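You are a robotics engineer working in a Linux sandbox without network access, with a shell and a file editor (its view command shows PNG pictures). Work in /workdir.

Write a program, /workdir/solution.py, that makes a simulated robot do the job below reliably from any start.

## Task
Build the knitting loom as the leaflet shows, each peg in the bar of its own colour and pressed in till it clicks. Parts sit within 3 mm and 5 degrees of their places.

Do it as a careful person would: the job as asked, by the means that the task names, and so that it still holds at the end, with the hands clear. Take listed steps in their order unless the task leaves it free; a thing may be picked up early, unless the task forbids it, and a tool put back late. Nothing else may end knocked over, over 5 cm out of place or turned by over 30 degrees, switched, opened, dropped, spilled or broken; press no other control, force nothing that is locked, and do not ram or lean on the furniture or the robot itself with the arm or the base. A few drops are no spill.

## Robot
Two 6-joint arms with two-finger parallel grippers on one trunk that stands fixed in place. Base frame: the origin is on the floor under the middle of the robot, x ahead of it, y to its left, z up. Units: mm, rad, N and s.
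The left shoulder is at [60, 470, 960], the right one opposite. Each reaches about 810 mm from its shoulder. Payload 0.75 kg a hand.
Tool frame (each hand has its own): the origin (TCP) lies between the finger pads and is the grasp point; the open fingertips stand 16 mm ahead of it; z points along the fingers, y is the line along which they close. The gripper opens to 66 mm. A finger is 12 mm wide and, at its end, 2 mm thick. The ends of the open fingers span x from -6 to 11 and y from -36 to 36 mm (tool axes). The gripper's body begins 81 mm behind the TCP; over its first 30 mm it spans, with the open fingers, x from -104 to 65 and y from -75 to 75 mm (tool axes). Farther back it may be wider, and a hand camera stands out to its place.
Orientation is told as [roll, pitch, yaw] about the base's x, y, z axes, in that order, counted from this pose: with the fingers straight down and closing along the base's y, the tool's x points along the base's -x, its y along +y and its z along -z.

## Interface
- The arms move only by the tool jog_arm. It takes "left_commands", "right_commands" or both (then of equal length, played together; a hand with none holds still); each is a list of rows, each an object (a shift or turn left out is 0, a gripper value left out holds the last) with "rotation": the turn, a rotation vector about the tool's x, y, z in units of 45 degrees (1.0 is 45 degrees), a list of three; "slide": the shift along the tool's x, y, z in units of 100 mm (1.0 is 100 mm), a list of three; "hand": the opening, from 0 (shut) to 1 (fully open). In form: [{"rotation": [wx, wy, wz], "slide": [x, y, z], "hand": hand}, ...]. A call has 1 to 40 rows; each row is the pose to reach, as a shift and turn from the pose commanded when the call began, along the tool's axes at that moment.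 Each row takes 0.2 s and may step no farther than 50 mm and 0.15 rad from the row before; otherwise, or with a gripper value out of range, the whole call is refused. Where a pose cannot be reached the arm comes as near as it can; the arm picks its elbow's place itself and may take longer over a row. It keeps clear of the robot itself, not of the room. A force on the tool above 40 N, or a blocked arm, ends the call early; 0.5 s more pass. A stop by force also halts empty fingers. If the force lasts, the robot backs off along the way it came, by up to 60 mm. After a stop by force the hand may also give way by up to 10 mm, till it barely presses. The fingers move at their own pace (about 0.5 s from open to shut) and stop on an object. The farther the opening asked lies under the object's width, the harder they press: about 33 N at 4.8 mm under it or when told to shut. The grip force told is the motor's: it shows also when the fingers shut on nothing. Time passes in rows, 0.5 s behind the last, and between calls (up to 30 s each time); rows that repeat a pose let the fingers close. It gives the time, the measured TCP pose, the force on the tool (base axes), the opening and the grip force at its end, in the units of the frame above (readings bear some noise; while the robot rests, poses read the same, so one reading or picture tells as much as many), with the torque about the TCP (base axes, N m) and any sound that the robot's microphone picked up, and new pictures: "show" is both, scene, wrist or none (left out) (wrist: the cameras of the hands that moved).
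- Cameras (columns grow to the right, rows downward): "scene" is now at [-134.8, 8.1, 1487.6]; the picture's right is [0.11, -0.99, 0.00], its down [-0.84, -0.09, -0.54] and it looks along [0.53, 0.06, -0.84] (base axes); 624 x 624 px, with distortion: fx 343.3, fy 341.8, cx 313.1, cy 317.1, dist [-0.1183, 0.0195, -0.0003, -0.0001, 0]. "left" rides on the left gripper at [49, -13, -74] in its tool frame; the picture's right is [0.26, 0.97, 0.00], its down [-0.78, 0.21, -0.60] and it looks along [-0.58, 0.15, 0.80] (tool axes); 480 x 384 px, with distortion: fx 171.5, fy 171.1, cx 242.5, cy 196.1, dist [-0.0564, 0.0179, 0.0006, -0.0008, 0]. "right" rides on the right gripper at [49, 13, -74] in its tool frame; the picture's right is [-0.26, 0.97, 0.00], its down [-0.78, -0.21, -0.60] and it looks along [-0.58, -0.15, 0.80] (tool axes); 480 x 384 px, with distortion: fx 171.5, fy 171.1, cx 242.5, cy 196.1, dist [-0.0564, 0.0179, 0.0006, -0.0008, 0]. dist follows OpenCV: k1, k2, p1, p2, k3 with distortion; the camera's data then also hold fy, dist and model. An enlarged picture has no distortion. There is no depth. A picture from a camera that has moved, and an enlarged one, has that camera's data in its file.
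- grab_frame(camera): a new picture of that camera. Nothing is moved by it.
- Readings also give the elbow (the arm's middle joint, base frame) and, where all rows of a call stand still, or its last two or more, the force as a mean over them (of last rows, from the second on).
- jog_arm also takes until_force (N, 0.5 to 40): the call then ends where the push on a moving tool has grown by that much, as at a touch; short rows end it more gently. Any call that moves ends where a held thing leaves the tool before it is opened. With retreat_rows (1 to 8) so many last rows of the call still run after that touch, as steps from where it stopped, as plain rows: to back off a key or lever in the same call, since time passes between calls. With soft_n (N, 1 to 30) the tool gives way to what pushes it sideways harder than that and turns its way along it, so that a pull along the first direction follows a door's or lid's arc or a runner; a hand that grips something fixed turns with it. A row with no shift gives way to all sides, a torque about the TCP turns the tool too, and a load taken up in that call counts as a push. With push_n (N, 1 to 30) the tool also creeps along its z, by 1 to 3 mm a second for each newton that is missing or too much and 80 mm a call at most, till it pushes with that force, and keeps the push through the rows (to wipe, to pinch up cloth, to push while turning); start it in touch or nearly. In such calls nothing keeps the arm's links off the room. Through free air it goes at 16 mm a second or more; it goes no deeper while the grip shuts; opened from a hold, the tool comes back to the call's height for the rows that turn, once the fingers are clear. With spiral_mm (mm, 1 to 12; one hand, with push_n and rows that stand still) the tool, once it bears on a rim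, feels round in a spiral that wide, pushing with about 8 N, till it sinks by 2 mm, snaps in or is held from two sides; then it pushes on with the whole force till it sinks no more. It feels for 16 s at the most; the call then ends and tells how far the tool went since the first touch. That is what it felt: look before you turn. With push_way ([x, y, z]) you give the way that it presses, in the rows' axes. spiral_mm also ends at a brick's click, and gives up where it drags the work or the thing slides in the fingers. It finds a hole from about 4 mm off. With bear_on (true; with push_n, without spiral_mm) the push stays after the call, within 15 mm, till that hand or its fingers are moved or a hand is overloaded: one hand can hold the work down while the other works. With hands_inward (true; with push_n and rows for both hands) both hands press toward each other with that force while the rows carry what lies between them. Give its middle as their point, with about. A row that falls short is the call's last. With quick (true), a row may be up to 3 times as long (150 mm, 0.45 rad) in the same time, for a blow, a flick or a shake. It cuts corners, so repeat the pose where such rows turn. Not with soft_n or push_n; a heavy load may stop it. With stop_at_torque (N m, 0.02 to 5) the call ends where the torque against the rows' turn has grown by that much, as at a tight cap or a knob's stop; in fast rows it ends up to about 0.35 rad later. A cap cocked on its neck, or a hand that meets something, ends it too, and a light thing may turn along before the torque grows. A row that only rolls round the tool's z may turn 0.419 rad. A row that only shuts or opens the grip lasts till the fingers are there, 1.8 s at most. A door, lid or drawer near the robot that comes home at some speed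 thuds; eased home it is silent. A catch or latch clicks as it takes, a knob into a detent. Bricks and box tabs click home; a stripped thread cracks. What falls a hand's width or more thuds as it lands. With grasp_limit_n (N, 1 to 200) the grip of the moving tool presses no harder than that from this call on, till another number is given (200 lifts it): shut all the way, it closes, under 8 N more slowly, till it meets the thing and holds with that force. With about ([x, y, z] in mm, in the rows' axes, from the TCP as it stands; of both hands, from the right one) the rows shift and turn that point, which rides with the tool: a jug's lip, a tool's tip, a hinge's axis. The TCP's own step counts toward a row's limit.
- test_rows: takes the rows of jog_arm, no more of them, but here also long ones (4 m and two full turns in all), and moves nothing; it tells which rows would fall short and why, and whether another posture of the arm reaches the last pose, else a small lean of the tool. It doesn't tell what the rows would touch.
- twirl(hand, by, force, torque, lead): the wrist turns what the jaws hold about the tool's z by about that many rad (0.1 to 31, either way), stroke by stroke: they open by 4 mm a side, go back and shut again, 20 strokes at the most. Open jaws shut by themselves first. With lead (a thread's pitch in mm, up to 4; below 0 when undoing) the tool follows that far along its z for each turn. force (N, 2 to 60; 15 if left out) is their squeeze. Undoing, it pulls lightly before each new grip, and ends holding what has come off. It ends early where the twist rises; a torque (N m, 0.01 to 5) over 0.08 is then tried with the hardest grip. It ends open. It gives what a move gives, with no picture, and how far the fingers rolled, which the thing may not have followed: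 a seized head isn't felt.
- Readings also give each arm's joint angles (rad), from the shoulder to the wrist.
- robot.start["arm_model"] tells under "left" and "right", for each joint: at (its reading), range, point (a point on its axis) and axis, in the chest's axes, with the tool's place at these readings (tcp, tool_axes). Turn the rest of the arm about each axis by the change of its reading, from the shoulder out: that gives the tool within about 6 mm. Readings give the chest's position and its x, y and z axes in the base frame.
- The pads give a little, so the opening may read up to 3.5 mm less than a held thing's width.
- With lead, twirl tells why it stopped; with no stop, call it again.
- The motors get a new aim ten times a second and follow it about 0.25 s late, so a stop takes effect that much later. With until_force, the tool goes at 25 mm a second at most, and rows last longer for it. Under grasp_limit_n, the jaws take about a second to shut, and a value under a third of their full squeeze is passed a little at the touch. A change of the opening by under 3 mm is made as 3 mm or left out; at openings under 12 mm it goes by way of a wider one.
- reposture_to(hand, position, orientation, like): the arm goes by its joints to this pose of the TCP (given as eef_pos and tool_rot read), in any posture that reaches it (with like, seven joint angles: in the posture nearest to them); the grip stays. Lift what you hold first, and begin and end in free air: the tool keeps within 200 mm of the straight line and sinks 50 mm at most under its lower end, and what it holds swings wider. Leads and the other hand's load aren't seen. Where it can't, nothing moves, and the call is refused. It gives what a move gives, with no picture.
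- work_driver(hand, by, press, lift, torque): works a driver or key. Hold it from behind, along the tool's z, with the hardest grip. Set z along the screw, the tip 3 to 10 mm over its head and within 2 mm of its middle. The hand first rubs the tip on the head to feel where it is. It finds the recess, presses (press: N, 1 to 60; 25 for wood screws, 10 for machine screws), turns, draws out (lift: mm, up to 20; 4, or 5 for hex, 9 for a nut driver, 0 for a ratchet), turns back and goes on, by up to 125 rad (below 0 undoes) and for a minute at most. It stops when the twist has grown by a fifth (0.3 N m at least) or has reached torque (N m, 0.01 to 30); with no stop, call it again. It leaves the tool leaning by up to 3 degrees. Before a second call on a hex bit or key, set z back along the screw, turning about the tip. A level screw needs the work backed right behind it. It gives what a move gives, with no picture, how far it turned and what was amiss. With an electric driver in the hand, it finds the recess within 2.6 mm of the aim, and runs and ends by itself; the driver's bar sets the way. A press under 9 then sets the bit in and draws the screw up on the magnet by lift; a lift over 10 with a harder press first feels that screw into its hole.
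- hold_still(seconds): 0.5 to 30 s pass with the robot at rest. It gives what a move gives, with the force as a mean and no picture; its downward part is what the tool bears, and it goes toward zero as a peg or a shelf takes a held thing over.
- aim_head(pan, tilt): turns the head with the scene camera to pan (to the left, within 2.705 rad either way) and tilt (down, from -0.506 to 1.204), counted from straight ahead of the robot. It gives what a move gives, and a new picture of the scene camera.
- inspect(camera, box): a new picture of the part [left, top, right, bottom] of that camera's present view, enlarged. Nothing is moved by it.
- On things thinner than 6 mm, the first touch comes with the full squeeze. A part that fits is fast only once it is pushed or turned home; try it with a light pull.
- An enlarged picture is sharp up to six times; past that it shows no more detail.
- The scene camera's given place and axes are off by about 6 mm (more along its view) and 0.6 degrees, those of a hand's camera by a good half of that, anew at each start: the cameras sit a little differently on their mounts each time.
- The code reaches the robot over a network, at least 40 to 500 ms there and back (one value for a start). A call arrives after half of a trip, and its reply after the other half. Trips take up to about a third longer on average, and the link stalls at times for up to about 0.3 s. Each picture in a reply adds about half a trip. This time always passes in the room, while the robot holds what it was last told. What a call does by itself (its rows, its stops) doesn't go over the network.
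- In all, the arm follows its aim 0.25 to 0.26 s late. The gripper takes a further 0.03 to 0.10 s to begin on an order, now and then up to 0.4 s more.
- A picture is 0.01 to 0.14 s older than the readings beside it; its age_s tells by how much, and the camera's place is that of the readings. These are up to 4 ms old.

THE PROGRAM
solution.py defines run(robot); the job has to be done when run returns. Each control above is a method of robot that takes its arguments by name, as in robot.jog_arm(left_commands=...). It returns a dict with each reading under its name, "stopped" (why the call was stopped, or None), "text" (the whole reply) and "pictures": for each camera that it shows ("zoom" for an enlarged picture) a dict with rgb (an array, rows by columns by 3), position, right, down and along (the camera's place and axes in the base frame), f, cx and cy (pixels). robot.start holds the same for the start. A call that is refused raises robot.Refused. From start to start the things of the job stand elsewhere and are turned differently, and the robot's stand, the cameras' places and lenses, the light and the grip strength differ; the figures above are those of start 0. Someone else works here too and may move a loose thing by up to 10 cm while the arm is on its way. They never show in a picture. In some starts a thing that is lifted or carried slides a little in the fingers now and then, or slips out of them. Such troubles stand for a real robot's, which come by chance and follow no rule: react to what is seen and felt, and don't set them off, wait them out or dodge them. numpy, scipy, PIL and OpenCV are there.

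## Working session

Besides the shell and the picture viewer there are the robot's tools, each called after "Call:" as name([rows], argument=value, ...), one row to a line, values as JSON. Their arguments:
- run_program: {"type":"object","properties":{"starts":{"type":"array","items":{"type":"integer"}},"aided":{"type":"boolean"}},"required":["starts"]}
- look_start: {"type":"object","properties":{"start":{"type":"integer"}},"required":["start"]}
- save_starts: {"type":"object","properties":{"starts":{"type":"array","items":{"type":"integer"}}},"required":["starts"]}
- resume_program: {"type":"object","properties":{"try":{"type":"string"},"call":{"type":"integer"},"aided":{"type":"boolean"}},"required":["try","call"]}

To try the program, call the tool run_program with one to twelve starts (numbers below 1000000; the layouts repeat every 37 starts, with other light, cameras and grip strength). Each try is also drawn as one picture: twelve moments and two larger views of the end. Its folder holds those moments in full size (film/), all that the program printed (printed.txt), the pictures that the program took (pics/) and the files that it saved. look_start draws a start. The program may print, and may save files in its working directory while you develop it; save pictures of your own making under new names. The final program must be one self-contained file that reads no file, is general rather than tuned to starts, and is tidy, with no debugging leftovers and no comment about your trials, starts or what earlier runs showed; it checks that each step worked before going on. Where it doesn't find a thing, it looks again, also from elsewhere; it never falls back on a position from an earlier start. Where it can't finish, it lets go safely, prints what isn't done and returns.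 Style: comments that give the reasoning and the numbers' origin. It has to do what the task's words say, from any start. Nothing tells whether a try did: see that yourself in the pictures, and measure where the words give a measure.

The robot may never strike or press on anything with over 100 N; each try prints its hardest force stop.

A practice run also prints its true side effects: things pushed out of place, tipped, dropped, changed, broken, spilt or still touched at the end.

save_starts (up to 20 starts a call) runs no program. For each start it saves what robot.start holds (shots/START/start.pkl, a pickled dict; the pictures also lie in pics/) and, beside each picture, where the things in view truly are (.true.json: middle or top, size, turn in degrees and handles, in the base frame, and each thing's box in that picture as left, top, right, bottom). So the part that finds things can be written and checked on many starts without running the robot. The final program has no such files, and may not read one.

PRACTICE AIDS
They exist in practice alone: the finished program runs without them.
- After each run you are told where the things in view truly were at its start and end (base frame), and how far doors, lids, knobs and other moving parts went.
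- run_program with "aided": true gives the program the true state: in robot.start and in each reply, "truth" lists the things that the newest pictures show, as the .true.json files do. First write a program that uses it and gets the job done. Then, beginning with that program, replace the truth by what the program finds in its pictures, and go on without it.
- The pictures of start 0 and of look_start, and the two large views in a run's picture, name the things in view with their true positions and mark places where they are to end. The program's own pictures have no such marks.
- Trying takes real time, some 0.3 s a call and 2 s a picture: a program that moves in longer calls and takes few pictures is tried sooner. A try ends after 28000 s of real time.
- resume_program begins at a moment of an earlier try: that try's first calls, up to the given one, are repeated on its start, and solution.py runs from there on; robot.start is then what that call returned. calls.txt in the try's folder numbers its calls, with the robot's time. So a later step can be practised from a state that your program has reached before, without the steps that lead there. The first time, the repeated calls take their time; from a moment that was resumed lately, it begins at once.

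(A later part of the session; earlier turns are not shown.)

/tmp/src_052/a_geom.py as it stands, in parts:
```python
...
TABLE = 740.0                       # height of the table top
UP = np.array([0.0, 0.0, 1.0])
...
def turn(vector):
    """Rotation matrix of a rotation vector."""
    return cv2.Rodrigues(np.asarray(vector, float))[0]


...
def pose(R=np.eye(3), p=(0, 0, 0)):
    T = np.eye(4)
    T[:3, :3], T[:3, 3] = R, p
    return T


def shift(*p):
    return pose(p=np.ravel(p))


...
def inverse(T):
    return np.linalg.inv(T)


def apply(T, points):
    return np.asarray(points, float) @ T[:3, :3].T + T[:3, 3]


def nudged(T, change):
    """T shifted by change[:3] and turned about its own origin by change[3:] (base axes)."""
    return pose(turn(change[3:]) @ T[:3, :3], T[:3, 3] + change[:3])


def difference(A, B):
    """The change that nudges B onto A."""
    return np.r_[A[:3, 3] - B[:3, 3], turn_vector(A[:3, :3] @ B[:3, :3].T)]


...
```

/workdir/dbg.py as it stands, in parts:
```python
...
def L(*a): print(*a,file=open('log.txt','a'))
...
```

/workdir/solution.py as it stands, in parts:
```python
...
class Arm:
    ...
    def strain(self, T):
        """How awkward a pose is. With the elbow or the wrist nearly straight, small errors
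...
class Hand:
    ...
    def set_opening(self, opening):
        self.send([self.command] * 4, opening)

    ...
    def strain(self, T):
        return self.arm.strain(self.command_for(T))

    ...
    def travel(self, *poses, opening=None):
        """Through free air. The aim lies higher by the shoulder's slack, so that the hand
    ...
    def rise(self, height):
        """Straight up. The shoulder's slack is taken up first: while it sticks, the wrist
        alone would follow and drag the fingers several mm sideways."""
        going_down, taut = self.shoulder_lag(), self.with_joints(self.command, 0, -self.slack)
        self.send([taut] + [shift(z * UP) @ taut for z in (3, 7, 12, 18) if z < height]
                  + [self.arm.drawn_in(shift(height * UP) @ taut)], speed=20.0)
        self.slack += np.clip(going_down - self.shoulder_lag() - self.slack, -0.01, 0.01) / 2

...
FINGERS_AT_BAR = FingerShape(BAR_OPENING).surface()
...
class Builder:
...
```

```bash
cd /workdir; sed -n 1,235p src/g_build.py; cat build.sh; cat stop.py; cat hook.py 2>/dev/null | head -40
```

```text
# ---------------------------------------------------------------- the job

GAP_ERROR = 1.1     # the gap from teal to pink comes out that much smaller than the hand's camera sees it


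def around(point, reach, low, high):
    """Corners of a box for an enlarged picture."""
    return point + np.array(list(product((-reach, reach), (-reach, reach), (low, high))))


def notch_offset(bar, other):
    """How far the notches of two crossing bars are apart, along the one or the other."""
    offsets = apply(inverse(bar.T) @ other.T, NOTCHES)[:, None] - NOTCHES
    return abs(offsets[..., :2]).max(2).min()


def squared(grip):
    """The pads centre a peg and turn it square to themselves. Its x is put ahead, as in LYING."""
    axis, across = unit(grip[:3, 2] * (1, 0, 1)), np.array([0, -np.copysign(1, grip[0, 2]), 0])
    tip = apply(grip, 35 * UP) * (1, 0, 1) - 35 * axis
    return from_axes([np.cross(across, axis), across, axis], tip)


class Builder:
    def __init__(self, robot):
        self.bench, self.head = Bench(), Head(robot)
        self.hands = self.bench.hands = [Hand(robot, side) for side in ("left", "right")]
        self.troubles = Trouble, robot.Refused
        self.site, self.busy, self.pink_tries = None, None, 0
        self.joined = []                        # the colours of the bars that are in place
        self.clicked = set()                    # the holes that are done

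    def holder(self):
        return next((hand for hand in self.hands if hand.held), None)

    # ------------------------------------------------------------ moving

    def park(self, hand):
        """High and to the side: out of the head camera's view and of the other arm's way."""
        rest = pose(FINGERS_DOWN, (230, np.sign(hand.arm.shoulder[1]) * 330, 1130))
        if not np.allclose(hand.command, rest):
            hand.travel(shift(max(900 - hand.pose[2, 3], 0) * UP) @ hand.pose, rest)
            hand.rest_at(rest[:3, 3])
        if hand.held:
            hand.held.T = hand.pose @ hand.grip

    def get_clear(self, hand):
        """From wherever a step ended. Fingers that have shut on nothing have lost their load."""
        if hand.order == 0:
            part, hand.held = hand.held, None
            hand.set_opening(0)
            if part and hand.opening > 4:
                hand.held = part
            else:
                hand.set_opening(min(hand.opening + 12, FULL_OPENING))
                if part:
                    print(f"The {part.name} has slipped out of the fingers.")
                    part.T, part.perched = OUT_OF_SIGHT, True
        if hand.pose[2, 3] < TABLE + 70:
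            hand.rise(45)
        self.park(hand)

    def calibrate(self, hand):
        """The fingertips show only against something light, and what lies behind them can
        pass for their edge. So the pictures from two places have to agree."""
        side, cameras = np.sign(hand.arm.shoulder[1]), []
        for x, y, yaw in ((230, 330, 0), (330, 180, -0.5), (400, 120, 0), (330, 150, -1.0), (370, 200, -0.2)):
            place = x + 15 * self.bench.whim(), side * y, 1130
            hand.travel(pose(tool_turn(side * yaw, 0), place), opening=FULL_OPENING)
            view = hand.look()
            camera = hand.find_camera(view)
            if camera is None:
                continue
            for other in cameras:
                if np.linalg.norm(apply(other @ inverse(camera), PAD) - PAD) < 0.7:
                    hand.camera = nudged(camera, difference(other, camera) / 2)
                    hand.gain, hand.calibrated = white_balance(view), True
                    return self.park(hand)
            cameras.append(camera)
        raise Trouble("cannot see the fingertips")

    def move_over(self, hand, goal, focus, opening=None):
        """To 45 mm above the goal, low but clear of all that stands on the way, and looks."""
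        if self.busy not in (hand, None):
            self.park(self.busy)
        self.busy = hand
        if not hand.located:
            # Tilted by over 0.77 rad, the camera would look past the table.
            steep = pose(tool_turn(heading(goal[:3, 3] - hand.arm.shoulder), 0.5), goal[:3, 3])
            hand.travel(shift(120 * UP) @ (goal if goal[2, 2] < -0.72 else steep), opening=opening)
            self.bench.locate(hand)
        start, end = hand.pose, shift(45 * UP) @ goal
        hanging = 45 if hand.held in self.bench.pegs else 25
        safe = self.bench.height_over(start[:3, 3], end[:3, 3], 90) + hanging + 12
        hand.travel(*[shift(max(safe - T[2, 3], 0) * UP) @ T for T in (start, end)], opening=opening)
        hand.come_down_to(end)
        self.bench.observe(hand, focus)
        hand.learn_lag(1.0)

    def miss(self, hand, goal):
        """(sideways, height, angle) by which the hand, or what it holds, is off its goal."""
        points = [PAD]
        if hand.held:
            points = apply(hand.grip, [(0, 0, 0)] if hand.held in self.bench.pegs else NOTCHES)
        off = apply(hand.pose, points) - apply(goal, points)
        return (np.hypot(*off.T[:2]).max(), off[:, 2].max(),
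                np.linalg.norm(difference(hand.pose, goal)[3:]))

    def settle(self, hand, goal, height, tolerance, look):
        """Comes down to a height over goal() and looks, till the hand stands plumb over it."""
        for attempt in range(10):
            hand.come_down_to(shift(height * UP) @ goal())
            look()
            hand.learn_lag(0.5)
            sideways, above, angle = self.miss(hand, goal())
            allowed = tolerance * (1 + 0.12 * attempt)
            if sideways < allowed and abs(above - height) < 2 + allowed and angle < 0.03 + allowed / 100:
                return above
        raise Trouble("the hand does not settle")

    def take(self, hand, part, goal, opening):
        """Comes down round a part till the tool is at goal(), and shuts the fingers on it."""
        planned, is_peg = part.T, part in self.bench.pegs

        def look():
            if is_peg:
                self.bench.observe(hand, [part], around(part.middle, 30, -10, 31))
            else:
                self.bench.observe(hand, [part], look=CLOSE_LOOK)
            still_there()

        def still_there():
            """A grasp that was chosen for another place is void."""
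            change, upright = difference(part.T, planned), is_peg and part.T[2, 2] > 0.97
            if np.linalg.norm(change[:3]) > 12 or abs(change[5]) > 0.2 and not upright:
                raise Trouble(f"the {part.name} has been moved")
        self.move_over(hand, goal(), [part.root if is_peg else part], opening)
        still_there()
        # The fingertips hover just over the part's top.
        hand.lower(self.settle(hand, goal, *((26, 1.2) if is_peg else (22, 2.0)), look))
        look()
        above = self.miss(hand, goal())[1]
        if above > 7:
            raise Trouble(f"the fingers do not get down round the {part.name}")
        if above > 1.5 and is_peg and not part.host:
            hand.lower(above)       # the middle of a lying peg is only 6 mm high
            look()
        hand.set_opening(0)
        if not (6 < hand.opening < opening - 7 if is_peg else 15 < hand.opening < 34):
            raise Trouble(f"no grip on the {part.name}")
        hand.held, hand.grip, part.host, part.perched = part, inverse(hand.pose) @ part.T, None, False
        hand.taken_at = hand.pose, hand.error, hand.lag
        if is_peg and not by_ends(hand.grip):
            hand.grip = squared(hand.grip)

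    def let_go(self, hand, opening, T, host=None):
        hand.held.T, hand.held.host, hand.held = T, host, None
        hand.set_opening(opening)
        hand.rise(45)

    def lay(self, hand, place, guides=()):
        """Lays the held part at place(), which is reckoned from the guides: none, teal for
        pink, or both of them for a cross bar."""
        part, crossing = hand.held, len(guides) > 1
        goal = lambda: place() @ inverse(hand.grip)
        # The fingers hide all but the guide that lies under the camera.
        eye = (goal() @ hand.camera)[:3, 3]
        focus = sorted(guides, key=lambda guide: np.linalg.norm(guide.middle - eye))[:1]

        def look():
            points = np.vstack([apply(bar.T, FOOTPRINT) for bar in [part] + focus])
            before_fingers = points[apply(inverse(hand.pose), points)[:, 0] > 0]
            self.bench.observe(hand, focus, before_fingers if guides else None)
        # The way down, as (height, miss allowed). Crossing bars may clash at their corners
        # below 18 mm; at 9 the notches engage, and their chamfers take up 1.5 mm. The last
        # stage stops short of the table, as a blocked arm pushes outward.
        stages = ((12.5, 1.5), (5, 1.2), (0.3, 2.5)) if crossing else ((0.8, 0.9 if guides else 4.0),)
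        # On its way down to the notches the hand drifts 0.7 mm towards its shoulder.
        aim = lambda: shift(0.7 * crossing * unit((goal()[:3, 3] - hand.arm.shoulder) * (1, 1, 0))) @ goal()
        self.move_over(hand, goal(), focus)
        for attempt in range(3 if crossing else 7):
            above = self.settle(hand, aim, 22 if crossing else 6, 0.8 if guides else 2.5, look)
            for stage, (height, allowed) in enumerate(stages):
                hand.lower(above - height, (aim() - hand.pose)[:2, 3] * (stage == 0))
                look()
                sideways, above, _ = self.miss(hand, goal())
                if crossing:
                    sideways = max(notch_offset(part, guide) for guide in (focus if stage else guides))
                if above > height + 2.5 or sideways > allowed * (1 + 0.1 * attempt):
                    break
            else:
                return self.let_go(hand, hand.opening + 13, place())
            hand.rise(20 if crossing else 6)
            if stage > 0:
                break       # the guide that the hand cannot see is not where it should be
        raise Trouble(f"the {part.name} does not go into its place")

    def tip_over(self, hand, place):
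        """Sets the held bar down on its edge. The opened fingers draw back nearly level, which
        pulls it on over its balance; the head then has to find how it lies."""
        goal = place @ inverse(hand.grip)
        hand.travel(*[shift(100 * UP) @ T for T in (hand.pose, goal)])
        self.settle(hand, lambda: goal, 9, 4.0, hand.look)
        for _ in range(6):
            height = hand.pose[2, 3]
            hand.lower(3)
            hand.look()
            if height - hand.pose[2, 3] < 1.5:
                break
        hand.held.T, hand.held.perched, hand.held = OUT_OF_SIGHT, True, None
        hand.set_opening(hand.opening + 5)
        hand.send([shift(8 * UP - 30 * unit(goal[:3, 2] * (1, 1, 0))) @ hand.command], speed=4.0)
        hand.rise(100)

    # ------------------------------------------------------------ looking round

    def survey(self):
        """With the arms out of the way, the head camera finds where everything is, and so
        how far the job has come."""
        bench, head = self.bench, self.head
        for hand in self.hands:
            self.get_clear(hand)
        pinned = self.placed()
        for hole, peg in pinned.items():
            peg.T = shift(self.seat(hole))      # or the errors of fit after fit would add up
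        if not pinned:
            for bar in bench.bars.values():
                bar.host = None         # till a peg pins them, each may have moved by itself
        for pan in (0.1, -0.1, 0.3):
            head.aim(pan)
            view = head.look([(x, y, TABLE) for x in (230, 720) for y in (-170, 330)])
            if (bench.table is not None or bench.discover(view)) and bench.review(head, view):
                break
        else:
            raise Trouble("cannot find all the parts")
# usage: build.sh [dev files...]  -> solution.py
cd /workdir; cat src/[a-z]_*.py "$@" > solution.py; cat src/[a-z]_*.py > prog.py
# test only: ends the run once the frame stands
_st2=Builder.step
def step2(self):
    if not self.bars_left(): raise SystemError('frame done')
    return _st2(self)
Builder.step=step2
```

```bash
cd /workdir; cat drops.py; cat hooks.py | head -150; cat resume.sh
```

```text
_mo=Builder.move_over; CNT={'peg':0,'bar':0}; DROPS={}
def move_over(self,hand,goal,focus,opening=None):
    if not DROPS:
        DROPS['rng']=r=np.random.default_rng(int(abs(sum(SPY[0].start['left_eef_pos']))*10)+SEED)
        DROPS['bar']=[r.integers(1,7)] if r.random()<BARP else []; DROPS['peg']=[r.integers(1,4),r.integers(5,8),r.integers(10,12)][:NPEG]; L('DROPS',DROPS['bar'],DROPS['peg'])
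    if hand.held:
        kind='peg' if hand.held in self.bench.pegs else 'bar'; CNT[kind]+=1
        if CNT[kind] in DROPS[kind] and hand.located:
            f=float(np.clip(DROPS['rng'].uniform(-.1,1.1),0,1)); start,end=hand.pose,shift(45*UP)@goal
            safe=self.bench.height_over(start[:3,3],end[:3,3],90)+(45 if kind=='peg' else 25)+12
            mid=nudged(start,difference(end,start)*f)
            hand.travel(*[shift(max(safe-T[2,3],0)*UP)@T for T in(start,mid)]); L('DROP',hand.held.name,'f %.2f'%f,hand.pose[:3,3],'c',SPY[0].n)
            if kind=='peg' and DROPS['rng'].random()<.7: hand.send([hand.command@pose(turn(np.r_[DROPS['rng'].normal(0,.15,2),0]))])
            hand.set_opening(hand.opening+8); hand.set_opening(0)
    return _mo(self,hand,goal,focus,opening)
Builder.move_over=move_over
SEED,BARP,NPEG=1,0,3
_hl=Builder.holes_left
Builder.holes_left=lambda self,panels=PEG_PANELS:_hl(self,[p for p in panels if p is not PEG_PANELS[2]])

N=[0]; SPY=[None]; _match=Bench.match
def match(self,eye,view,focus,look):
    P=self.parts; pre=dict(parts=[(p.name,p.colour,p.T,P.index(p.host) if p.host else -1) for p in P],focus=[P.index(p) for p in focus],look=look,held=[P.index(h.held) if h.held else -1 for h in self.hands],T=view.T,side=getattr(eye,'side',None),
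        eye={k:copy(getattr(eye,k)) for k in('reading','error','camera','opening','grip') if hasattr(eye,k)})
    [setattr(p,'tally',0*p.tally) for p in self.parts]; ok=_match(self,eye,view,focus,look); N[0]+=1
    parts=self.standing()+([eye.held] if eye.held else []); tag={FIRST_LOOK:'FIRST',AFTER_TRAVEL:'wide',CLOSE_LOOK:'close'}.get(look,'other')
    odd=[p for p in self.standing() if p not in self.pegs and seen(p)>=60 and support(p)<.4 and p not in focus]
    f=lambda ps:' '.join('%s %d:%.2f'%(p.name.replace(' ','')[:7]+p.name[-3:-2],seen(*self.group(p)),support(*self.group(p))) for p in ps)
    L(f' v{N[0]:03d} c{SPY[0].n}',getattr(eye,'side','head')[0],tag,'z' if view.focal[0]>200 else 'w','OK' if ok else 'NO',(eye.error*S6).round(1),f(focus if hasattr(eye,'side') else [p for p in parts if not p.host]),('ODD '+f(odd)) if odd and ok else '',
      ('grip %s %s'%(eye.grip[:3,3].round(1),(eye.grip[:3,2]*57.3).round(0))) if eye.held else '')
    cv2.imwrite(f'v{N[0]:03d}.jpg',overlay(view,parts,[eye.fingers()] if hasattr(eye,'side') else [],1.5 if hasattr(eye,'side') else 1,f'{N[0]} {tag} {ok}'),[1,80])
    pickle.dump(dict(pre=pre,ok=ok,call=SPY[0].n,T=view.T,gain=eye.gain,parts=[(p.name,p.colour,p.T,p in focus,p is eye.held) for p in parts],pose=eye.pose,opening=getattr(eye,'opening',0)),open('states.pkl','ab'))
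    return ok
Bench.match=match
def logged(cls,name,show=lambda a,r:''):
    fn=getattr(cls,name) if cls else globals()[name]
    def w(*a,**k):
        if cls is Builder and name not in('miss','check_bars','check_pegs','press_peg'): L(f'{name} c{SPY[0].n} t{SPY[0].clock:.0f}',*[x.name if isinstance(x,Part) else x.side if isinstance(x,Hand) else x for x in a[1:] if isinstance(x,(Part,Hand,tuple))])
        t=time.time(); r=fn(*a,**k); s=show(a,r)
        if s: L('     ',name,s,'(%.1fs)'%(time.time()-t) if time.time()-t>.3 else '')
        return r
    if cls: setattr(cls,name,w)
    else: globals()[name]=w
P3=lambda T:'%.1f %.1f %.1f'%(T[0,3],T[1,3],np.degrees(heading(T[:3,0])))
for n in('survey','pick_bar','lay','tip_over','pick_peg','examine','insert','press_peg','give_up'):
    if hasattr(Builder,n): logged(Builder,n)
logged(Builder,'miss',lambda a,r:'%.2f h%.1f a%.1f'%(r[0],r[1],r[2]*57.3)+' F%s w%.1f lag%s'%(a[1].force.round(0),a[1].opening,a[1].lag[:3].round(1)))
logged(Bench,'seek',lambda a,r:f'{a[2].name} q{a[2].shape.quarters} {r} {P3(a[2].T)} {seen(a[2]):.0f}:{support(a[2]):.2f}')
logged(Bench,'seek_held',lambda a,r:f'{seen(a[1].held):.0f}:{support(a[1].held):.2f} {a[1].grip[:3,3]} x{a[1].grip[:3,0]*57.3} z{a[1].grip[:3,2]*57.3} w{a[1].opening} q{getattr(a[1].held.shape,"quarters",0)}')
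logged(Hand,'find_camera',lambda a,r:'None' if r is None else f'{a[0].side} {(difference(r,a[0].told_camera)*S6)} pad {apply(a[0].told_camera@inverse(r),PAD)-PAD}')
logged(Bench,'locate',lambda a,r:str((a[1].error*S6).round(1)))
logged(Builder,'check_bars',lambda a,r:f'{a[0].joined} '+' '.join('%.2f'%a[0].off_place(c) for c in PLACES))
logged(Builder,'check_pegs',lambda a,r:' '.join('%.1f/%.2f'%(p.T[2,3]-a[0].seat(h)[2],support(p)) for h,p in a[0].placed().items()))
_print=print
def print(*a,**k):
    if 'file' not in k: L('PRINT',*a)
    _print(*a,**k)
logged(Hand,'press',lambda a,r:f'{a[2]} {r} F{a[0].force}')
logged(None,'choose_site',lambda a,r:P3(r)); logged(None,'choose_aside',lambda a,r:'%.1f '%r[0]+P3(r[1])+' tool %s'%(r[1]@inverse(a[1].grip))[:3,2])
logged(None,'choose_bar_grasp',lambda a,r:f'{r[0].side} {r[1][:3,3]} z{r[1][:3,2]} y{r[1][:3,1]} {r[2]} {r[3]} strain {r[0].strain(a[1].T@r[1]):.1f}')
logged(None,'choose_peg',lambda a,r:f'{r[0].side} {r[1].T[:2,3]} yaw {r[2][0]:.2f} off {r[2][0]-heading(r[1].T[:3,3]-r[0].arm.shoulder):.2f} tilt {r[2][1]}')
0 and logged(Bench,'seek_peg',lambda a,r:f'{a[2].name} {r} {a[2].middle} axis {a[2].T[:3,2]} host {a[2].host and a[2].host.name} perched {a[2].perched}')
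_fp=Bench.fit_peg
def fit_peg(self,view,peg,guesses,reaches,screens=()):
    g=list(guesses); ok=_fp(self,view,peg,g,reaches,screens); N2[0]+=1; S=[p for p in self.standing() if p is not peg]+list(screens); fit(view,[peg],[Freedom([peg],[1e-3]*6)],(2,),S)
    L(f'      fit_peg p{N2[0]} c{SPY[0].n} {len(g)} {peg.name} {ok} {peg.middle} axis {peg.T[:3,2]} host {peg.host and peg.host.name} perched {peg.perched} {seen(peg):.0f}:{support(peg):.2f}',
      'TRUE',sorted([(t['centre'],t['yaw'],t['tilt']) for t in SPY[0].truth or [] if 'peg' in t['name']],key=lambda t:np.linalg.norm(t[0]-peg.middle))[:1])
    cv2.imwrite(f'p{N2[0]}.jpg',overlay(view,[peg],S,1.5,f'p{N2[0]} {ok}')); return ok
Bench.fit_peg=fit_peg; N2=[0]
logged(None,'choose_pinch',lambda a,r:f'{r[0].side} tilt {tilt_of(inverse(r[1])):.2f} open {r[2]:.0f} z{(a[1].T@r[1])[:3,2]} strain {r[0].strain(a[1].T@r[1]):.1f} effort {effort(a[0],r[0],a[1].T@r[1],a[1]):.1f}')
logged(None,'choose_peg_aside',lambda a,r:f'{r[:3,3]} axis {r[:3,2]}')
logged(None,'choose_socket',lambda a,r:f'{a[1].side} tilt {tilt_of(a[2]):.2f} cost {r[0]:.1f} {None if r[1] is None else r[1][:2,3]}')
logged(None,'notch_offset',lambda a,r:'%.2f'%r)
import io,base64,zlib
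class Pk(pickle.Pickler):
    def persistent_id(s,o):
        if isinstance(o,Spy): return 'spy'
        if isinstance(o,type) and o.__name__ in globals() and globals()[o.__name__] is o and o.__module__==Builder.__module__: return o.__name__
        if isinstance(o,np.ndarray) and o.size>150000: return 'big'
class Upk(pickle.Unpickler):
    def persistent_load(s,k): return SPY[0] if k=='spy' else None if k=='big' else globals()[k]
_step=Builder.step
def step(self):
    f=io.BytesIO(); Pk(f,2).dump(self); os.makedirs('st',exist_ok=True); open('st/%d.z'%SPY[0].n,'wb').write(zlib.compress(f.getvalue())); return _step(self)
Builder.step=step
_run=run
def run(robot):
    import traceback
    SPY[0]=Spy(robot); t=time.time()
    try:
        if 'RESUME' in globals():
            SPY[0].n=RESUME[0]; b=Upk(io.BytesIO(zlib.decompress(base64.b64decode(RESUME[1])))).load(); b.work(RESUME[2:]==(1,)) or b.give_up()
        else: _run(SPY[0])
    except Exception: L(traceback.format_exc()); print(traceback.format_exc().strip().split('\n')[-1][-120:])
    L('END calls',SPY[0].n,'clock',SPY[0].clock,'real %.0f'%(time.time()-t))
# resume.sh RUN CALL : builds solution.py that goes on from the state saved at that call
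cd /workdir; f=$(ls runs/$1*/st/$2.z); echo "RESUME=($2,'$(base64 -w0 $f)')" > /tmp/res.py; sh build.sh dbg.py hooks.py /tmp/res.py $3
```

```bash
cd /workdir; cat > rolls.py <<'EOF'
# test only: lets one bar fall rolled, to rehearse the recovery
_lay=Builder.lay; RL={}
def lay(self,hand,place,guides=()):
    if not RL:
        RL['rng']=r=np.random.default_rng(int(abs(sum(SPY[0].start['left_eef_pos']))*10)+7); RL['at']=r.integers(1,5); RL['n']=0
    RL['n']+=1
    if RL['n']==RL['at']:
        r=RL['rng']; bar=hand.held; way=r.choice([-1,1]); f=r.uniform(0,.6)
        goal=place()@inverse(hand.grip); mid=nudged(hand.pose,difference(goal,hand.pose)*f); mid[2,3]=TABLE+75
        B=mid@hand.grip
        opts=[B@pose(turn([w*a,0,0]))@inverse(hand.grip) for a in (1.0,.85) for w in (way,-way)]
        T=next((T for T in opts if hand.strain(T)<6 and apply(T,FINGERS_AT_BAR)[:,2].min()>TABLE+55),None)
        if T is None: T=min(opts,key=hand.strain); T=shift(25*UP)@T
        hand.travel(shift(40*UP)@hand.pose,shift(30*UP)@T,T); L('DROP',bar.name,hand.pose[:3,3],hand.pose[:3,2],'c',SPY[0].n)
        hand.set_opening(50); hand.rise(60); hand.set_opening(0)
    return _lay(self,hand,place,guides)
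Builder.lay=lay
EOF
sh build.sh dbg.py hooks.py rolls.py stop.py; python -c "import ast;ast.parse(open('solution.py').read())"; grep -n "def nudged" -A8 src/a_geom.py; grep -n "def difference" -A6 src/a_geom.py
```

```text
61:def nudged(T, change):
62-    """T shifted by change[:3] and turned about its own origin by change[3:] (base axes)."""
63-    return pose(turn(change[3:]) @ T[:3, :3], T[:3, 3] + change[:3])
64-
65-
66-def difference(A, B):
67-    """The change that nudges B onto A."""
68-    return np.r_[A[:3, 3] - B[:3, 3], turn_vector(A[:3, :3] @ B[:3, :3].T)]
69-
66:def difference(A, B):
67-    """The change that nudges B onto A."""
68-    return np.r_[A[:3, 3] - B[:3, 3], turn_vector(A[:3, :3] @ B[:3, :3].T)]
69-
70-
71-def unit(v):
72-    return v / np.maximum(np.linalg.norm(v, axis=-1, keepdims=True), 1e-12)
```

Call:
run_program(starts=[518,520,523,526,529,532,535,558], aided=true)

```text
start 518: the program ran to its end; ended at 368 s after 220 calls; force stops 0; side effects: none; picture: runs/054_start518/film.png
truly, at the start (base frame, mm): loom bar middle [474.0, 150.0, 749.0], turned -15.0 degrees; loom bar middle [476.0, 72.0, 749.0], turned -2.0 degrees; loom bar middle [304.0, 123.0, 749.0], turned 87.0 degrees; loom bar middle [624.0, 114.0, 749.0], turned 85.0 degrees; loom peg middle [442.0, -87.0, 770.0], turned 92.0 degrees; loom peg middle [550.0, -83.0, 770.0], turned 92.0 degrees; loom peg middle [405.0, -50.0, 770.0], turned 92.0 degrees; loom peg middle [513.0, -47.0, 770.0], turned 92.0 degrees; loom peg middle [477.0, -48.0, 770.0], turned 92.0 degrees; loom peg middle [585.0, -44.0, 770.0], turned 92.0 degrees; loom peg middle [514.0, -85.0, 770.0], turned 92.0 degrees; loom peg middle [586.0, -82.0, 770.0], turned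 92.0 degrees; loom peg middle [441.0, -49.0, 770.0], turned 92.0 degrees; loom peg middle [478.0, -86.0, 770.0], turned 92.0 degrees; loom peg middle [549.0, -46.0, 770.0], turned 92.0 degrees; loom peg middle [406.0, -88.0, 770.0], turned 92.0 degrees
truly, at the end (base frame, mm): loom bar middle [332.0, 92.0, 749.0], turned 35.0 degrees; loom bar middle [383.0, 17.0, 749.0], turned 35.0 degrees; loom bar middle [321.0, 29.0, 749.0], turned 125.0 degrees; loom bar middle [395.0, 80.0, 749.0], turned 125.0 degrees; loom peg middle [442.0, -87.0, 770.0], turned 92.0 degrees; loom peg middle [550.0, -83.0, 770.0], turned 92.0 degrees; loom peg middle [405.0, -50.0, 770.0], turned 92.0 degrees; loom peg middle [513.0, -47.0, 770.0], turned 92.0 degrees; loom peg middle [477.0, -48.0, 770.0], turned 92.0 degrees; loom peg middle [585.0, -44.0, 770.0], turned 92.0 degrees; loom peg middle [514.0, -85.0, 770.0], turned 92.0 degrees; loom peg middle [586.0, -82.0, 770.0], turned 92.0 degrees; loom peg middle [441.0, -49.0, 770.0], turned 92.0 degrees; loom peg middle [478.0, -86.0, 770.0], turned 92.0 degrees; loom peg middle [549.0, -46.0, 770.0], turned 92.0 degrees; loom peg middle [406.0, -88.0, 770.0], turned 92.0 degrees
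Looking again: the fingers are empty.
The pink bar has slipped out of the fingers.
SystemError: frame done

start 520: the program ran to its end; ended at 423 s after 197 calls; force stops 0; side effects: none; picture: runs/054_start520/film.png
truly, at the start (base frame, mm): loom bar middle [425.0, 167.0, 749.0], turned 6.0 degrees; loom bar middle [479.0, 81.0, 749.0], turned -3.0 degrees; loom bar middle [357.0, 63.0, 749.0], turned 91.0 degrees; loom bar middle [615.0, 146.0, 749.0], turned 123.0 degrees; loom peg middle [447.0, -72.0, 770.0], turned 72.0 degrees; loom peg middle [550.0, -105.0, 770.0], turned 72.0 degrees; loom peg middle [425.0, -25.0, 770.0], turned 72.0 degrees; loom peg middle [528.0, -58.0, 770.0], turned 72.0 degrees; loom peg middle [493.0, -47.0, 770.0], turned 72.0 degrees; loom peg middle [596.0, -80.0, 770.0], turned 72.0 degrees; loom peg middle [516.0, -94.0, 770.0], turned 72.0 degrees; loom peg middle [584.0, -117.0, 770.0], turned 72.0 degrees; loom peg middle [459.0, -36.0, 770.0], turned 72.0 degrees; loom peg middle [482.0, -83.0, 770.0], turned 72.0 degrees; loom peg middle [562.0, -69.0, 770.0], turned 72.0 degrees; loom peg middle [413.0, -61.0, 770.0], turned 72.0 degrees
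truly, at the end (base frame, mm): loom bar middle [378.0, 103.0, 749.0], turned -36.0 degrees; loom bar middle [325.0, 31.0, 749.0], turned -36.0 degrees; loom bar middle [315.0, 93.0, 749.0], turned 54.0 degrees; loom bar middle [388.0, 41.0, 749.0], turned 54.0 degrees; loom peg middle [447.0, -72.0, 770.0], turned 72.0 degrees; loom peg middle [550.0, -105.0, 770.0], turned 72.0 degrees; loom peg middle [425.0, -25.0, 770.0], turned 72.0 degrees; loom peg middle [528.0, -58.0, 770.0], turned 72.0 degrees; loom peg middle [493.0, -47.0, 770.0], turned 72.0 degrees; loom peg middle [596.0, -80.0, 770.0], turned 72.0 degrees; loom peg middle [516.0, -94.0, 770.0], turned 72.0 degrees; loom peg middle [584.0, -117.0, 770.0], turned 72.0 degrees; loom peg middle [459.0, -36.0, 770.0], turned 72.0 degrees; loom peg middle [482.0, -83.0, 770.0], turned 72.0 degrees; loom peg middle [562.0, -69.0, 770.0], turned 72.0 degrees; loom peg middle [413.0, -61.0, 770.0], turned 72.0 degrees
Looking again: the fingers are empty.
The teal bar has slipped out of the fingers.
SystemError: frame done

start 523: the program ran to its end; ended at 323 s after 180 calls; force stops 0; side effects: none; picture: runs/054_start523/film.png
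truly, at the start (base frame, mm): loom bar middle [448.0, 144.0, 749.0], turned 5.0 degrees; loom bar middle [474.0, 37.0, 749.0], turned -9.0 degrees; loom bar middle [315.0, 84.0, 749.0], turned 120.0 degrees; loom bar middle [600.0, 141.0, 749.0], turned 98.0 degrees; loom peg middle [412.0, -91.0, 770.0], turned 89.0 degrees; loom peg middle [520.0, -92.0, 770.0], turned 89.0 degrees; loom peg middle [377.0, -53.0, 770.0], turned 89.0 degrees; loom peg middle [485.0, -54.0, 770.0], turned 89.0 degrees; loom peg middle [449.0, -53.0, 770.0], turned 89.0 degrees; loom peg middle [557.0, -54.0, 770.0], turned 89.0 degrees; loom peg middle [484.0, -92.0, 770.0], turned 89.0 degrees; loom peg middle [556.0, -92.0, 770.0], turned 89.0 degrees; loom peg middle [413.0, -53.0, 770.0], turned 89.0 degrees; loom peg middle [448.0, -91.0, 770.0], turned 89.0 degrees; loom peg middle [521.0, -54.0, 770.0], turned 89.0 degrees; loom peg middle [376.0, -91.0, 770.0], turned 89.0 degrees
truly, at the end (base frame, mm): loom bar middle [363.0, 104.0, 749.0], turned -8.0 degrees; loom bar middle [350.0, 15.0, 749.0], turned -8.0 degrees; loom bar middle [312.0, 66.0, 749.0], turned -98.0 degrees; loom bar middle [401.0, 54.0, 749.0], turned 82.0 degrees; loom peg middle [412.0, -91.0, 770.0], turned 89.0 degrees; loom peg middle [520.0, -92.0, 770.0], turned 89.0 degrees; loom peg middle [377.0, -53.0, 770.0], turned 89.0 degrees; loom peg middle [485.0, -54.0, 770.0], turned 89.0 degrees; loom peg middle [449.0, -53.0, 770.0], turned 89.0 degrees; loom peg middle [557.0, -54.0, 770.0], turned 89.0 degrees; loom peg middle [484.0, -92.0, 770.0], turned 89.0 degrees; loom peg middle [556.0, -92.0, 770.0], turned 89.0 degrees; loom peg middle [413.0, -53.0, 770.0], turned 89.0 degrees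; loom peg middle [448.0, -91.0, 770.0], turned 89.0 degrees; loom peg middle [521.0, -54.0, 770.0], turned 89.0 degrees; loom peg middle [376.0, -91.0, 770.0], turned 89.0 degrees
Looking again: the fingers are empty.
The teal bar has slipped out of the fingers.
SystemError: frame done

start 526: the program ran to its end; ended at 408 s after 227 calls; force stops 0; side effects: none; picture: runs/054_start526/film.png
truly, at the start (base frame, mm): loom bar middle [452.0, 133.0, 749.0], turned -17.0 degrees; loom bar middle [438.0, 44.0, 749.0], turned 15.0 degrees; loom bar middle [338.0, 167.0, 749.0], turned 101.0 degrees; loom bar middle [621.0, 86.0, 749.0], turned 116.0 degrees; loom peg middle [400.0, -73.0, 770.0], turned 83.0 degrees; loom peg middle [507.0, -87.0, 770.0], turned 83.0 degrees; loom peg middle [369.0, -31.0, 770.0], turned 83.0 degrees; loom peg middle [476.0, -45.0, 770.0], turned 83.0 degrees; loom peg middle [440.0, -40.0, 770.0], turned 83.0 degrees; loom peg middle [547.0, -54.0, 770.0], turned 83.0 degrees; loom peg middle [471.0, -83.0, 770.0], turned 83.0 degrees; loom peg middle [543.0, -92.0, 770.0], turned 83.0 degrees; loom peg middle [405.0, -36.0, 770.0], turned 83.0 degrees; loom peg middle [435.0, -78.0, 770.0], turned 83.0 degrees; loom peg middle [512.0, -50.0, 770.0], turned 83.0 degrees; loom peg middle [364.0, -69.0, 770.0], turned 83.0 degrees
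truly, at the end (base frame, mm): loom bar middle [373.0, 124.0, 749.0], turned -9.0 degrees; loom bar middle [359.0, 35.0, 749.0], turned -9.0 degrees; loom bar middle [322.0, 86.0, 749.0], turned 81.0 degrees; loom bar middle [410.0, 73.0, 749.0], turned 81.0 degrees; loom peg middle [400.0, -73.0, 770.0], turned 83.0 degrees; loom peg middle [507.0, -87.0, 770.0], turned 83.0 degrees; loom peg middle [369.0, -31.0, 770.0], turned 83.0 degrees; loom peg middle [476.0, -45.0, 770.0], turned 83.0 degrees; loom peg middle [440.0, -40.0, 770.0], turned 83.0 degrees; loom peg middle [547.0, -54.0, 770.0], turned 83.0 degrees; loom peg middle [471.0, -83.0, 770.0], turned 83.0 degrees; loom peg middle [543.0, -92.0, 770.0], turned 83.0 degrees; loom peg middle [405.0, -36.0, 770.0], turned 83.0 degrees; loom peg middle [435.0, -78.0, 770.0], turned 83.0 degrees; loom peg middle [512.0, -50.0, 770.0], turned 83.0 degrees; loom peg middle [364.0, -69.0, 770.0], turned 83.0 degrees
Looking again: the fingers are empty.
The teal bar has slipped out of the fingers.
SystemError: frame done

start 529: the program ran to its end; ended at 372 s after 182 calls; force stops 0; side effects: none; picture: runs/054_start529/film.png
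truly, at the start (base frame, mm): loom bar middle [432.0, 172.0, 749.0], turned -6.0 degrees; loom bar middle [484.0, 72.0, 749.0], turned 28.0 degrees; loom bar middle [368.0, 65.0, 749.0], turned 72.0 degrees; loom bar middle [603.0, 138.0, 749.0], turned 107.0 degrees; loom peg middle [356.0, -73.0, 770.0], turned 88.0 degrees; loom peg middle [464.0, -77.0, 770.0], turned 88.0 degrees; loom peg middle [321.0, -34.0, 770.0], turned 88.0 degrees; loom peg middle [429.0, -38.0, 770.0], turned 88.0 degrees; loom peg middle [393.0, -36.0, 770.0], turned 88.0 degrees; loom peg middle [501.0, -40.0, 770.0], turned 88.0 degrees; loom peg middle [428.0, -76.0, 770.0], turned 88.0 degrees; loom peg middle [500.0, -78.0, 770.0], turned 88.0 degrees; loom peg middle [357.0, -35.0, 770.0], turned 88.0 degrees; loom peg middle [392.0, -74.0, 770.0], turned 88.0 degrees; loom peg middle [465.0, -39.0, 770.0], turned 88.0 degrees; loom peg middle [320.0, -72.0, 770.0], turned 88.0 degrees
truly, at the end (base frame, mm): loom bar middle [353.0, 119.0, 749.0], turned 0.0 degrees; loom bar middle [430.0, -11.0, 749.0], turned -2.0 degrees; loom bar middle [535.0, 195.0, 749.0], turned 98.0 degrees; loom bar middle [603.0, 138.0, 749.0], turned 107.0 degrees; loom peg middle [356.0, -74.0, 770.0], turned 88.0 degrees; loom peg middle [464.0, -78.0, 770.0], turned 88.0 degrees; loom peg middle [322.0, -35.0, 770.0], turned 88.0 degrees; loom peg middle [430.0, -39.0, 770.0], turned 101.0 degrees; loom peg middle [394.0, -38.0, 770.0], turned 88.0 degrees; loom peg middle [502.0, -41.0, 770.0], turned 88.0 degrees; loom peg middle [428.0, -76.0, 770.0], turned 88.0 degrees; loom peg middle [500.0, -79.0, 770.0], turned 88.0 degrees; loom peg middle [358.0, -36.0, 770.0], turned 88.0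 degrees; loom peg middle [392.0, -75.0, 770.0], turned 88.0 degrees; loom peg middle [466.0, -40.0, 770.0], turned 88.0 degrees; loom peg middle [321.0, -72.0, 770.0], turned 88.0 degrees
Looking again: the fingers are empty.
The pink bar has slipped out of the fingers.
Looking again: the fingers do not get down round the pink bar.
Looking again: the fingers do not get down round the pink bar.
Looking again: the fingers do not get down round the pink bar.
Looking again: the fingers do not get down round the pink bar.
Looking again: the fingers do not get down round the pink bar.
Looking again: the fingers do not get down round the pink bar.
Looking again: the fingers do not get down round the pink bar.
Not done: the pink bar, the yellow bar, the purple bar, a pink peg, a pink peg, a teal peg, a teal peg, a pink peg, a pink peg, a teal peg, a teal peg, a purple peg, a purple peg, a yellow peg, a yellow peg

start 532: the program ran to its end; ended at 622 s after 326 calls; force stops 0; side effects: none; picture: runs/054_start532/film.png
truly, at the start (base frame, mm): loom bar middle [466.0, 155.0, 749.0], turned -22.0 degrees; loom bar middle [483.0, 83.0, 749.0], turned -1.0 degrees; loom bar middle [325.0, 43.0, 749.0], turned 117.0 degrees; loom bar middle [589.0, 62.0, 749.0], turned 79.0 degrees; loom peg middle [375.0, -116.0, 770.0], turned 96.0 degrees; loom peg middle [482.0, -104.0, 770.0], turned 96.0 degrees; loom peg middle [335.0, -83.0, 770.0], turned 96.0 degrees; loom peg middle [442.0, -71.0, 770.0], turned 96.0 degrees; loom peg middle [407.0, -75.0, 770.0], turned 96.0 degrees; loom peg middle [514.0, -63.0, 770.0], turned 96.0 degrees; loom peg middle [447.0, -108.0, 770.0], turned 96.0 degrees; loom peg middle [518.0, -100.0, 770.0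], turned 96.0 degrees; loom peg middle [371.0, -79.0, 770.0], turned 96.0 degrees; loom peg middle [411.0, -112.0, 770.0], turned 96.0 degrees; loom peg middle [478.0, -67.0, 770.0], turned 96.0 degrees; loom peg middle [339.0, -120.0, 770.0], turned 96.0 degrees
truly, at the end (base frame, mm): loom bar middle [370.0, 83.0, 749.0], turned -24.0 degrees; loom bar middle [334.0, 1.0, 749.0], turned -24.0 degrees; loom bar middle [311.0, 60.0, 749.0], turned 66.0 degrees; loom bar middle [393.0, 24.0, 749.0], turned 66.0 degrees; loom peg middle [375.0, -116.0, 770.0], turned 96.0 degrees; loom peg middle [482.0, -104.0, 770.0], turned 96.0 degrees; loom peg middle [335.0, -83.0, 770.0], turned 96.0 degrees; loom peg middle [442.0, -71.0, 770.0], turned 96.0 degrees; loom peg middle [407.0, -75.0, 770.0], turned 96.0 degrees; loom peg middle [514.0, -63.0, 770.0], turned 96.0 degrees; loom peg middle [447.0, -108.0, 770.0], turned 96.0 degrees; loom peg middle [518.0, -100.0, 770.0], turned 96.0 degrees; loom peg middle [371.0, -79.0, 770.0], turned 96.0 degrees; loom peg middle [411.0, -112.0, 770.0], turned 96.0 degrees; loom peg middle [478.0, -67.0, 770.0], turned 96.0 degrees; loom peg middle [339.0, -120.0, 770.0], turned 96.0 degrees
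Looking again: the fingers are empty.
The pink bar has slipped out of the fingers.
SystemError: frame done

start 535: the program ran to its end; ended at 568 s after 319 calls; force stops 0; side effects: none; picture: runs/054_start535/film.png
truly, at the start (base frame, mm): loom bar middle [486.0, 156.0, 749.0], turned 30.0 degrees; loom bar middle [483.0, 61.0, 749.0], turned -7.0 degrees; loom bar middle [304.0, 40.0, 749.0], turned 73.0 degrees; loom bar middle [629.0, 116.0, 749.0], turned 65.0 degrees; loom peg middle [465.0, -101.0, 770.0], turned 103.0 degrees; loom peg middle [571.0, -78.0, 770.0], turned 103.0 degrees; loom peg middle [422.0, -72.0, 770.0], turned 103.0 degrees; loom peg middle [527.0, -48.0, 770.0], turned 103.0 degrees; loom peg middle [492.0, -56.0, 770.0], turned 103.0 degrees; loom peg middle [598.0, -33.0, 770.0], turned 103.0 degrees; loom peg middle [536.0, -85.0, 770.0], turned 103.0 degrees; loom peg middle [606.0, -70.0, 770.0], turned 103.0 degrees; loom peg middle [457.0, -64.0, 770.0], turned 103.0 degrees; loom peg middle [500.0, -93.0, 770.0], turned 103.0 degrees; loom peg middle [562.0, -41.0, 770.0], turned 103.0 degrees; loom peg middle [430.0, -109.0, 770.0], turned 103.0 degrees
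truly, at the end (base frame, mm): loom bar middle [384.0, 80.0, 749.0], turned -34.0 degrees; loom bar middle [336.0, 5.0, 749.0], turned -33.0 degrees; loom bar middle [322.0, 67.0, 749.0], turned 57.0 degrees; loom bar middle [635.0, 108.0, 749.0], turned 112.0 degrees; loom peg middle [465.0, -101.0, 770.0], turned 103.0 degrees; loom peg middle [571.0, -78.0, 770.0], turned 103.0 degrees; loom peg middle [422.0, -72.0, 770.0], turned 103.0 degrees; loom peg middle [527.0, -48.0, 770.0], turned 103.0 degrees; loom peg middle [492.0, -56.0, 770.0], turned 103.0 degrees; loom peg middle [598.0, -33.0, 770.0], turned 103.0 degrees; loom peg middle [536.0, -85.0, 770.0], turned 103.0 degrees; loom peg middle [606.0, -70.0, 770.0], turned 103.0 degrees; loom peg middle [457.0, -64.0, 770.0], turned 103.0 degrees; loom peg middle [500.0, -93.0, 770.0], turned 103.0 degrees; loom peg middle [562.0, -41.0, 770.0], turned 103.0 degrees; loom peg middle [430.0, -109.0, 770.0], turned 103.0 degrees
Looking again: the fingers are empty.
The yellow bar has slipped out of the fingers.
Looking again: cannot make out the purple bar.
Looking again: cannot make out the purple bar.
Looking again: cannot make out the purple bar.
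Looking again: cannot make out the purple bar.
Looking again: cannot make out the purple bar.
Looking again: cannot make out the purple bar.
Looking again: cannot make out the purple bar.
Looking again: cannot make out the purple bar.
Not done: the purple bar, a pink peg, a pink peg, a teal peg, a teal peg, a pink peg, a pink peg, a teal peg, a teal peg, a purple peg, a purple peg, a yellow peg, a yellow peg

start 558: the program ran to its end; ended at 457 s after 250 calls; force stops 0; side effects: none; picture: runs/054_start558/film.png
truly, at the start (base frame, mm): loom bar middle [460.0, 190.0, 749.0], turned 9.0 degrees; loom bar middle [464.0, 98.0, 749.0], turned -32.0 degrees; loom bar middle [332.0, 165.0, 749.0], turned 84.0 degrees; loom bar middle [611.0, 116.0, 749.0], turned 85.0 degrees; loom peg middle [457.0, -103.0, 770.0], turned 106.0 degrees; loom peg middle [561.0, -73.0, 770.0], turned 106.0 degrees; loom peg middle [412.0, -76.0, 770.0], turned 106.0 degrees; loom peg middle [516.0, -47.0, 770.0], turned 106.0 degrees; loom peg middle [482.0, -56.0, 770.0], turned 106.0 degrees; loom peg middle [586.0, -27.0, 770.0], turned 106.0 degrees; loom peg middle [527.0, -83.0, 770.0], turned 106.0 degrees; loom peg middle [596.0, -64.0, 770.0], turned 106.0 degrees; loom peg middle [447.0, -66.0, 770.0], turned 106.0 degrees; loom peg middle [492.0, -93.0, 770.0], turned 106.0 degrees; loom peg middle [551.0, -37.0, 770.0], turned 106.0 degrees; loom peg middle [423.0, -113.0, 770.0], turned 106.0 degrees
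truly, at the end (base frame, mm): loom bar middle [372.0, 84.0, 749.0], turned -26.0 degrees; loom bar middle [332.0, 4.0, 749.0], turned -26.0 degrees; loom bar middle [311.0, 64.0, 749.0], turned 64.0 degrees; loom bar middle [392.0, 24.0, 749.0], turned 64.0 degrees; loom peg middle [457.0, -103.0, 770.0], turned 106.0 degrees; loom peg middle [561.0, -73.0, 770.0], turned 106.0 degrees; loom peg middle [412.0, -76.0, 770.0], turned 106.0 degrees; loom peg middle [516.0, -47.0, 770.0], turned 106.0 degrees; loom peg middle [482.0, -56.0, 770.0], turned 106.0 degrees; loom peg middle [586.0, -27.0, 770.0], turned 106.0 degrees; loom peg middle [527.0, -83.0, 770.0], turned 106.0 degrees; loom peg middle [596.0, -64.0, 770.0], turned 106.0 degrees; loom peg middle [447.0, -66.0, 770.0], turned 106.0 degrees; loom peg middle [492.0, -93.0, 770.0], turned 106.0 degrees; loom peg middle [551.0, -37.0, 770.0], turned 106.0 degrees; loom peg middle [423.0, -113.0, 770.0], turned 106.0 degrees
Looking again: the fingers are empty.
The yellow bar has slipped out of the fingers.
SystemError: frame done
```

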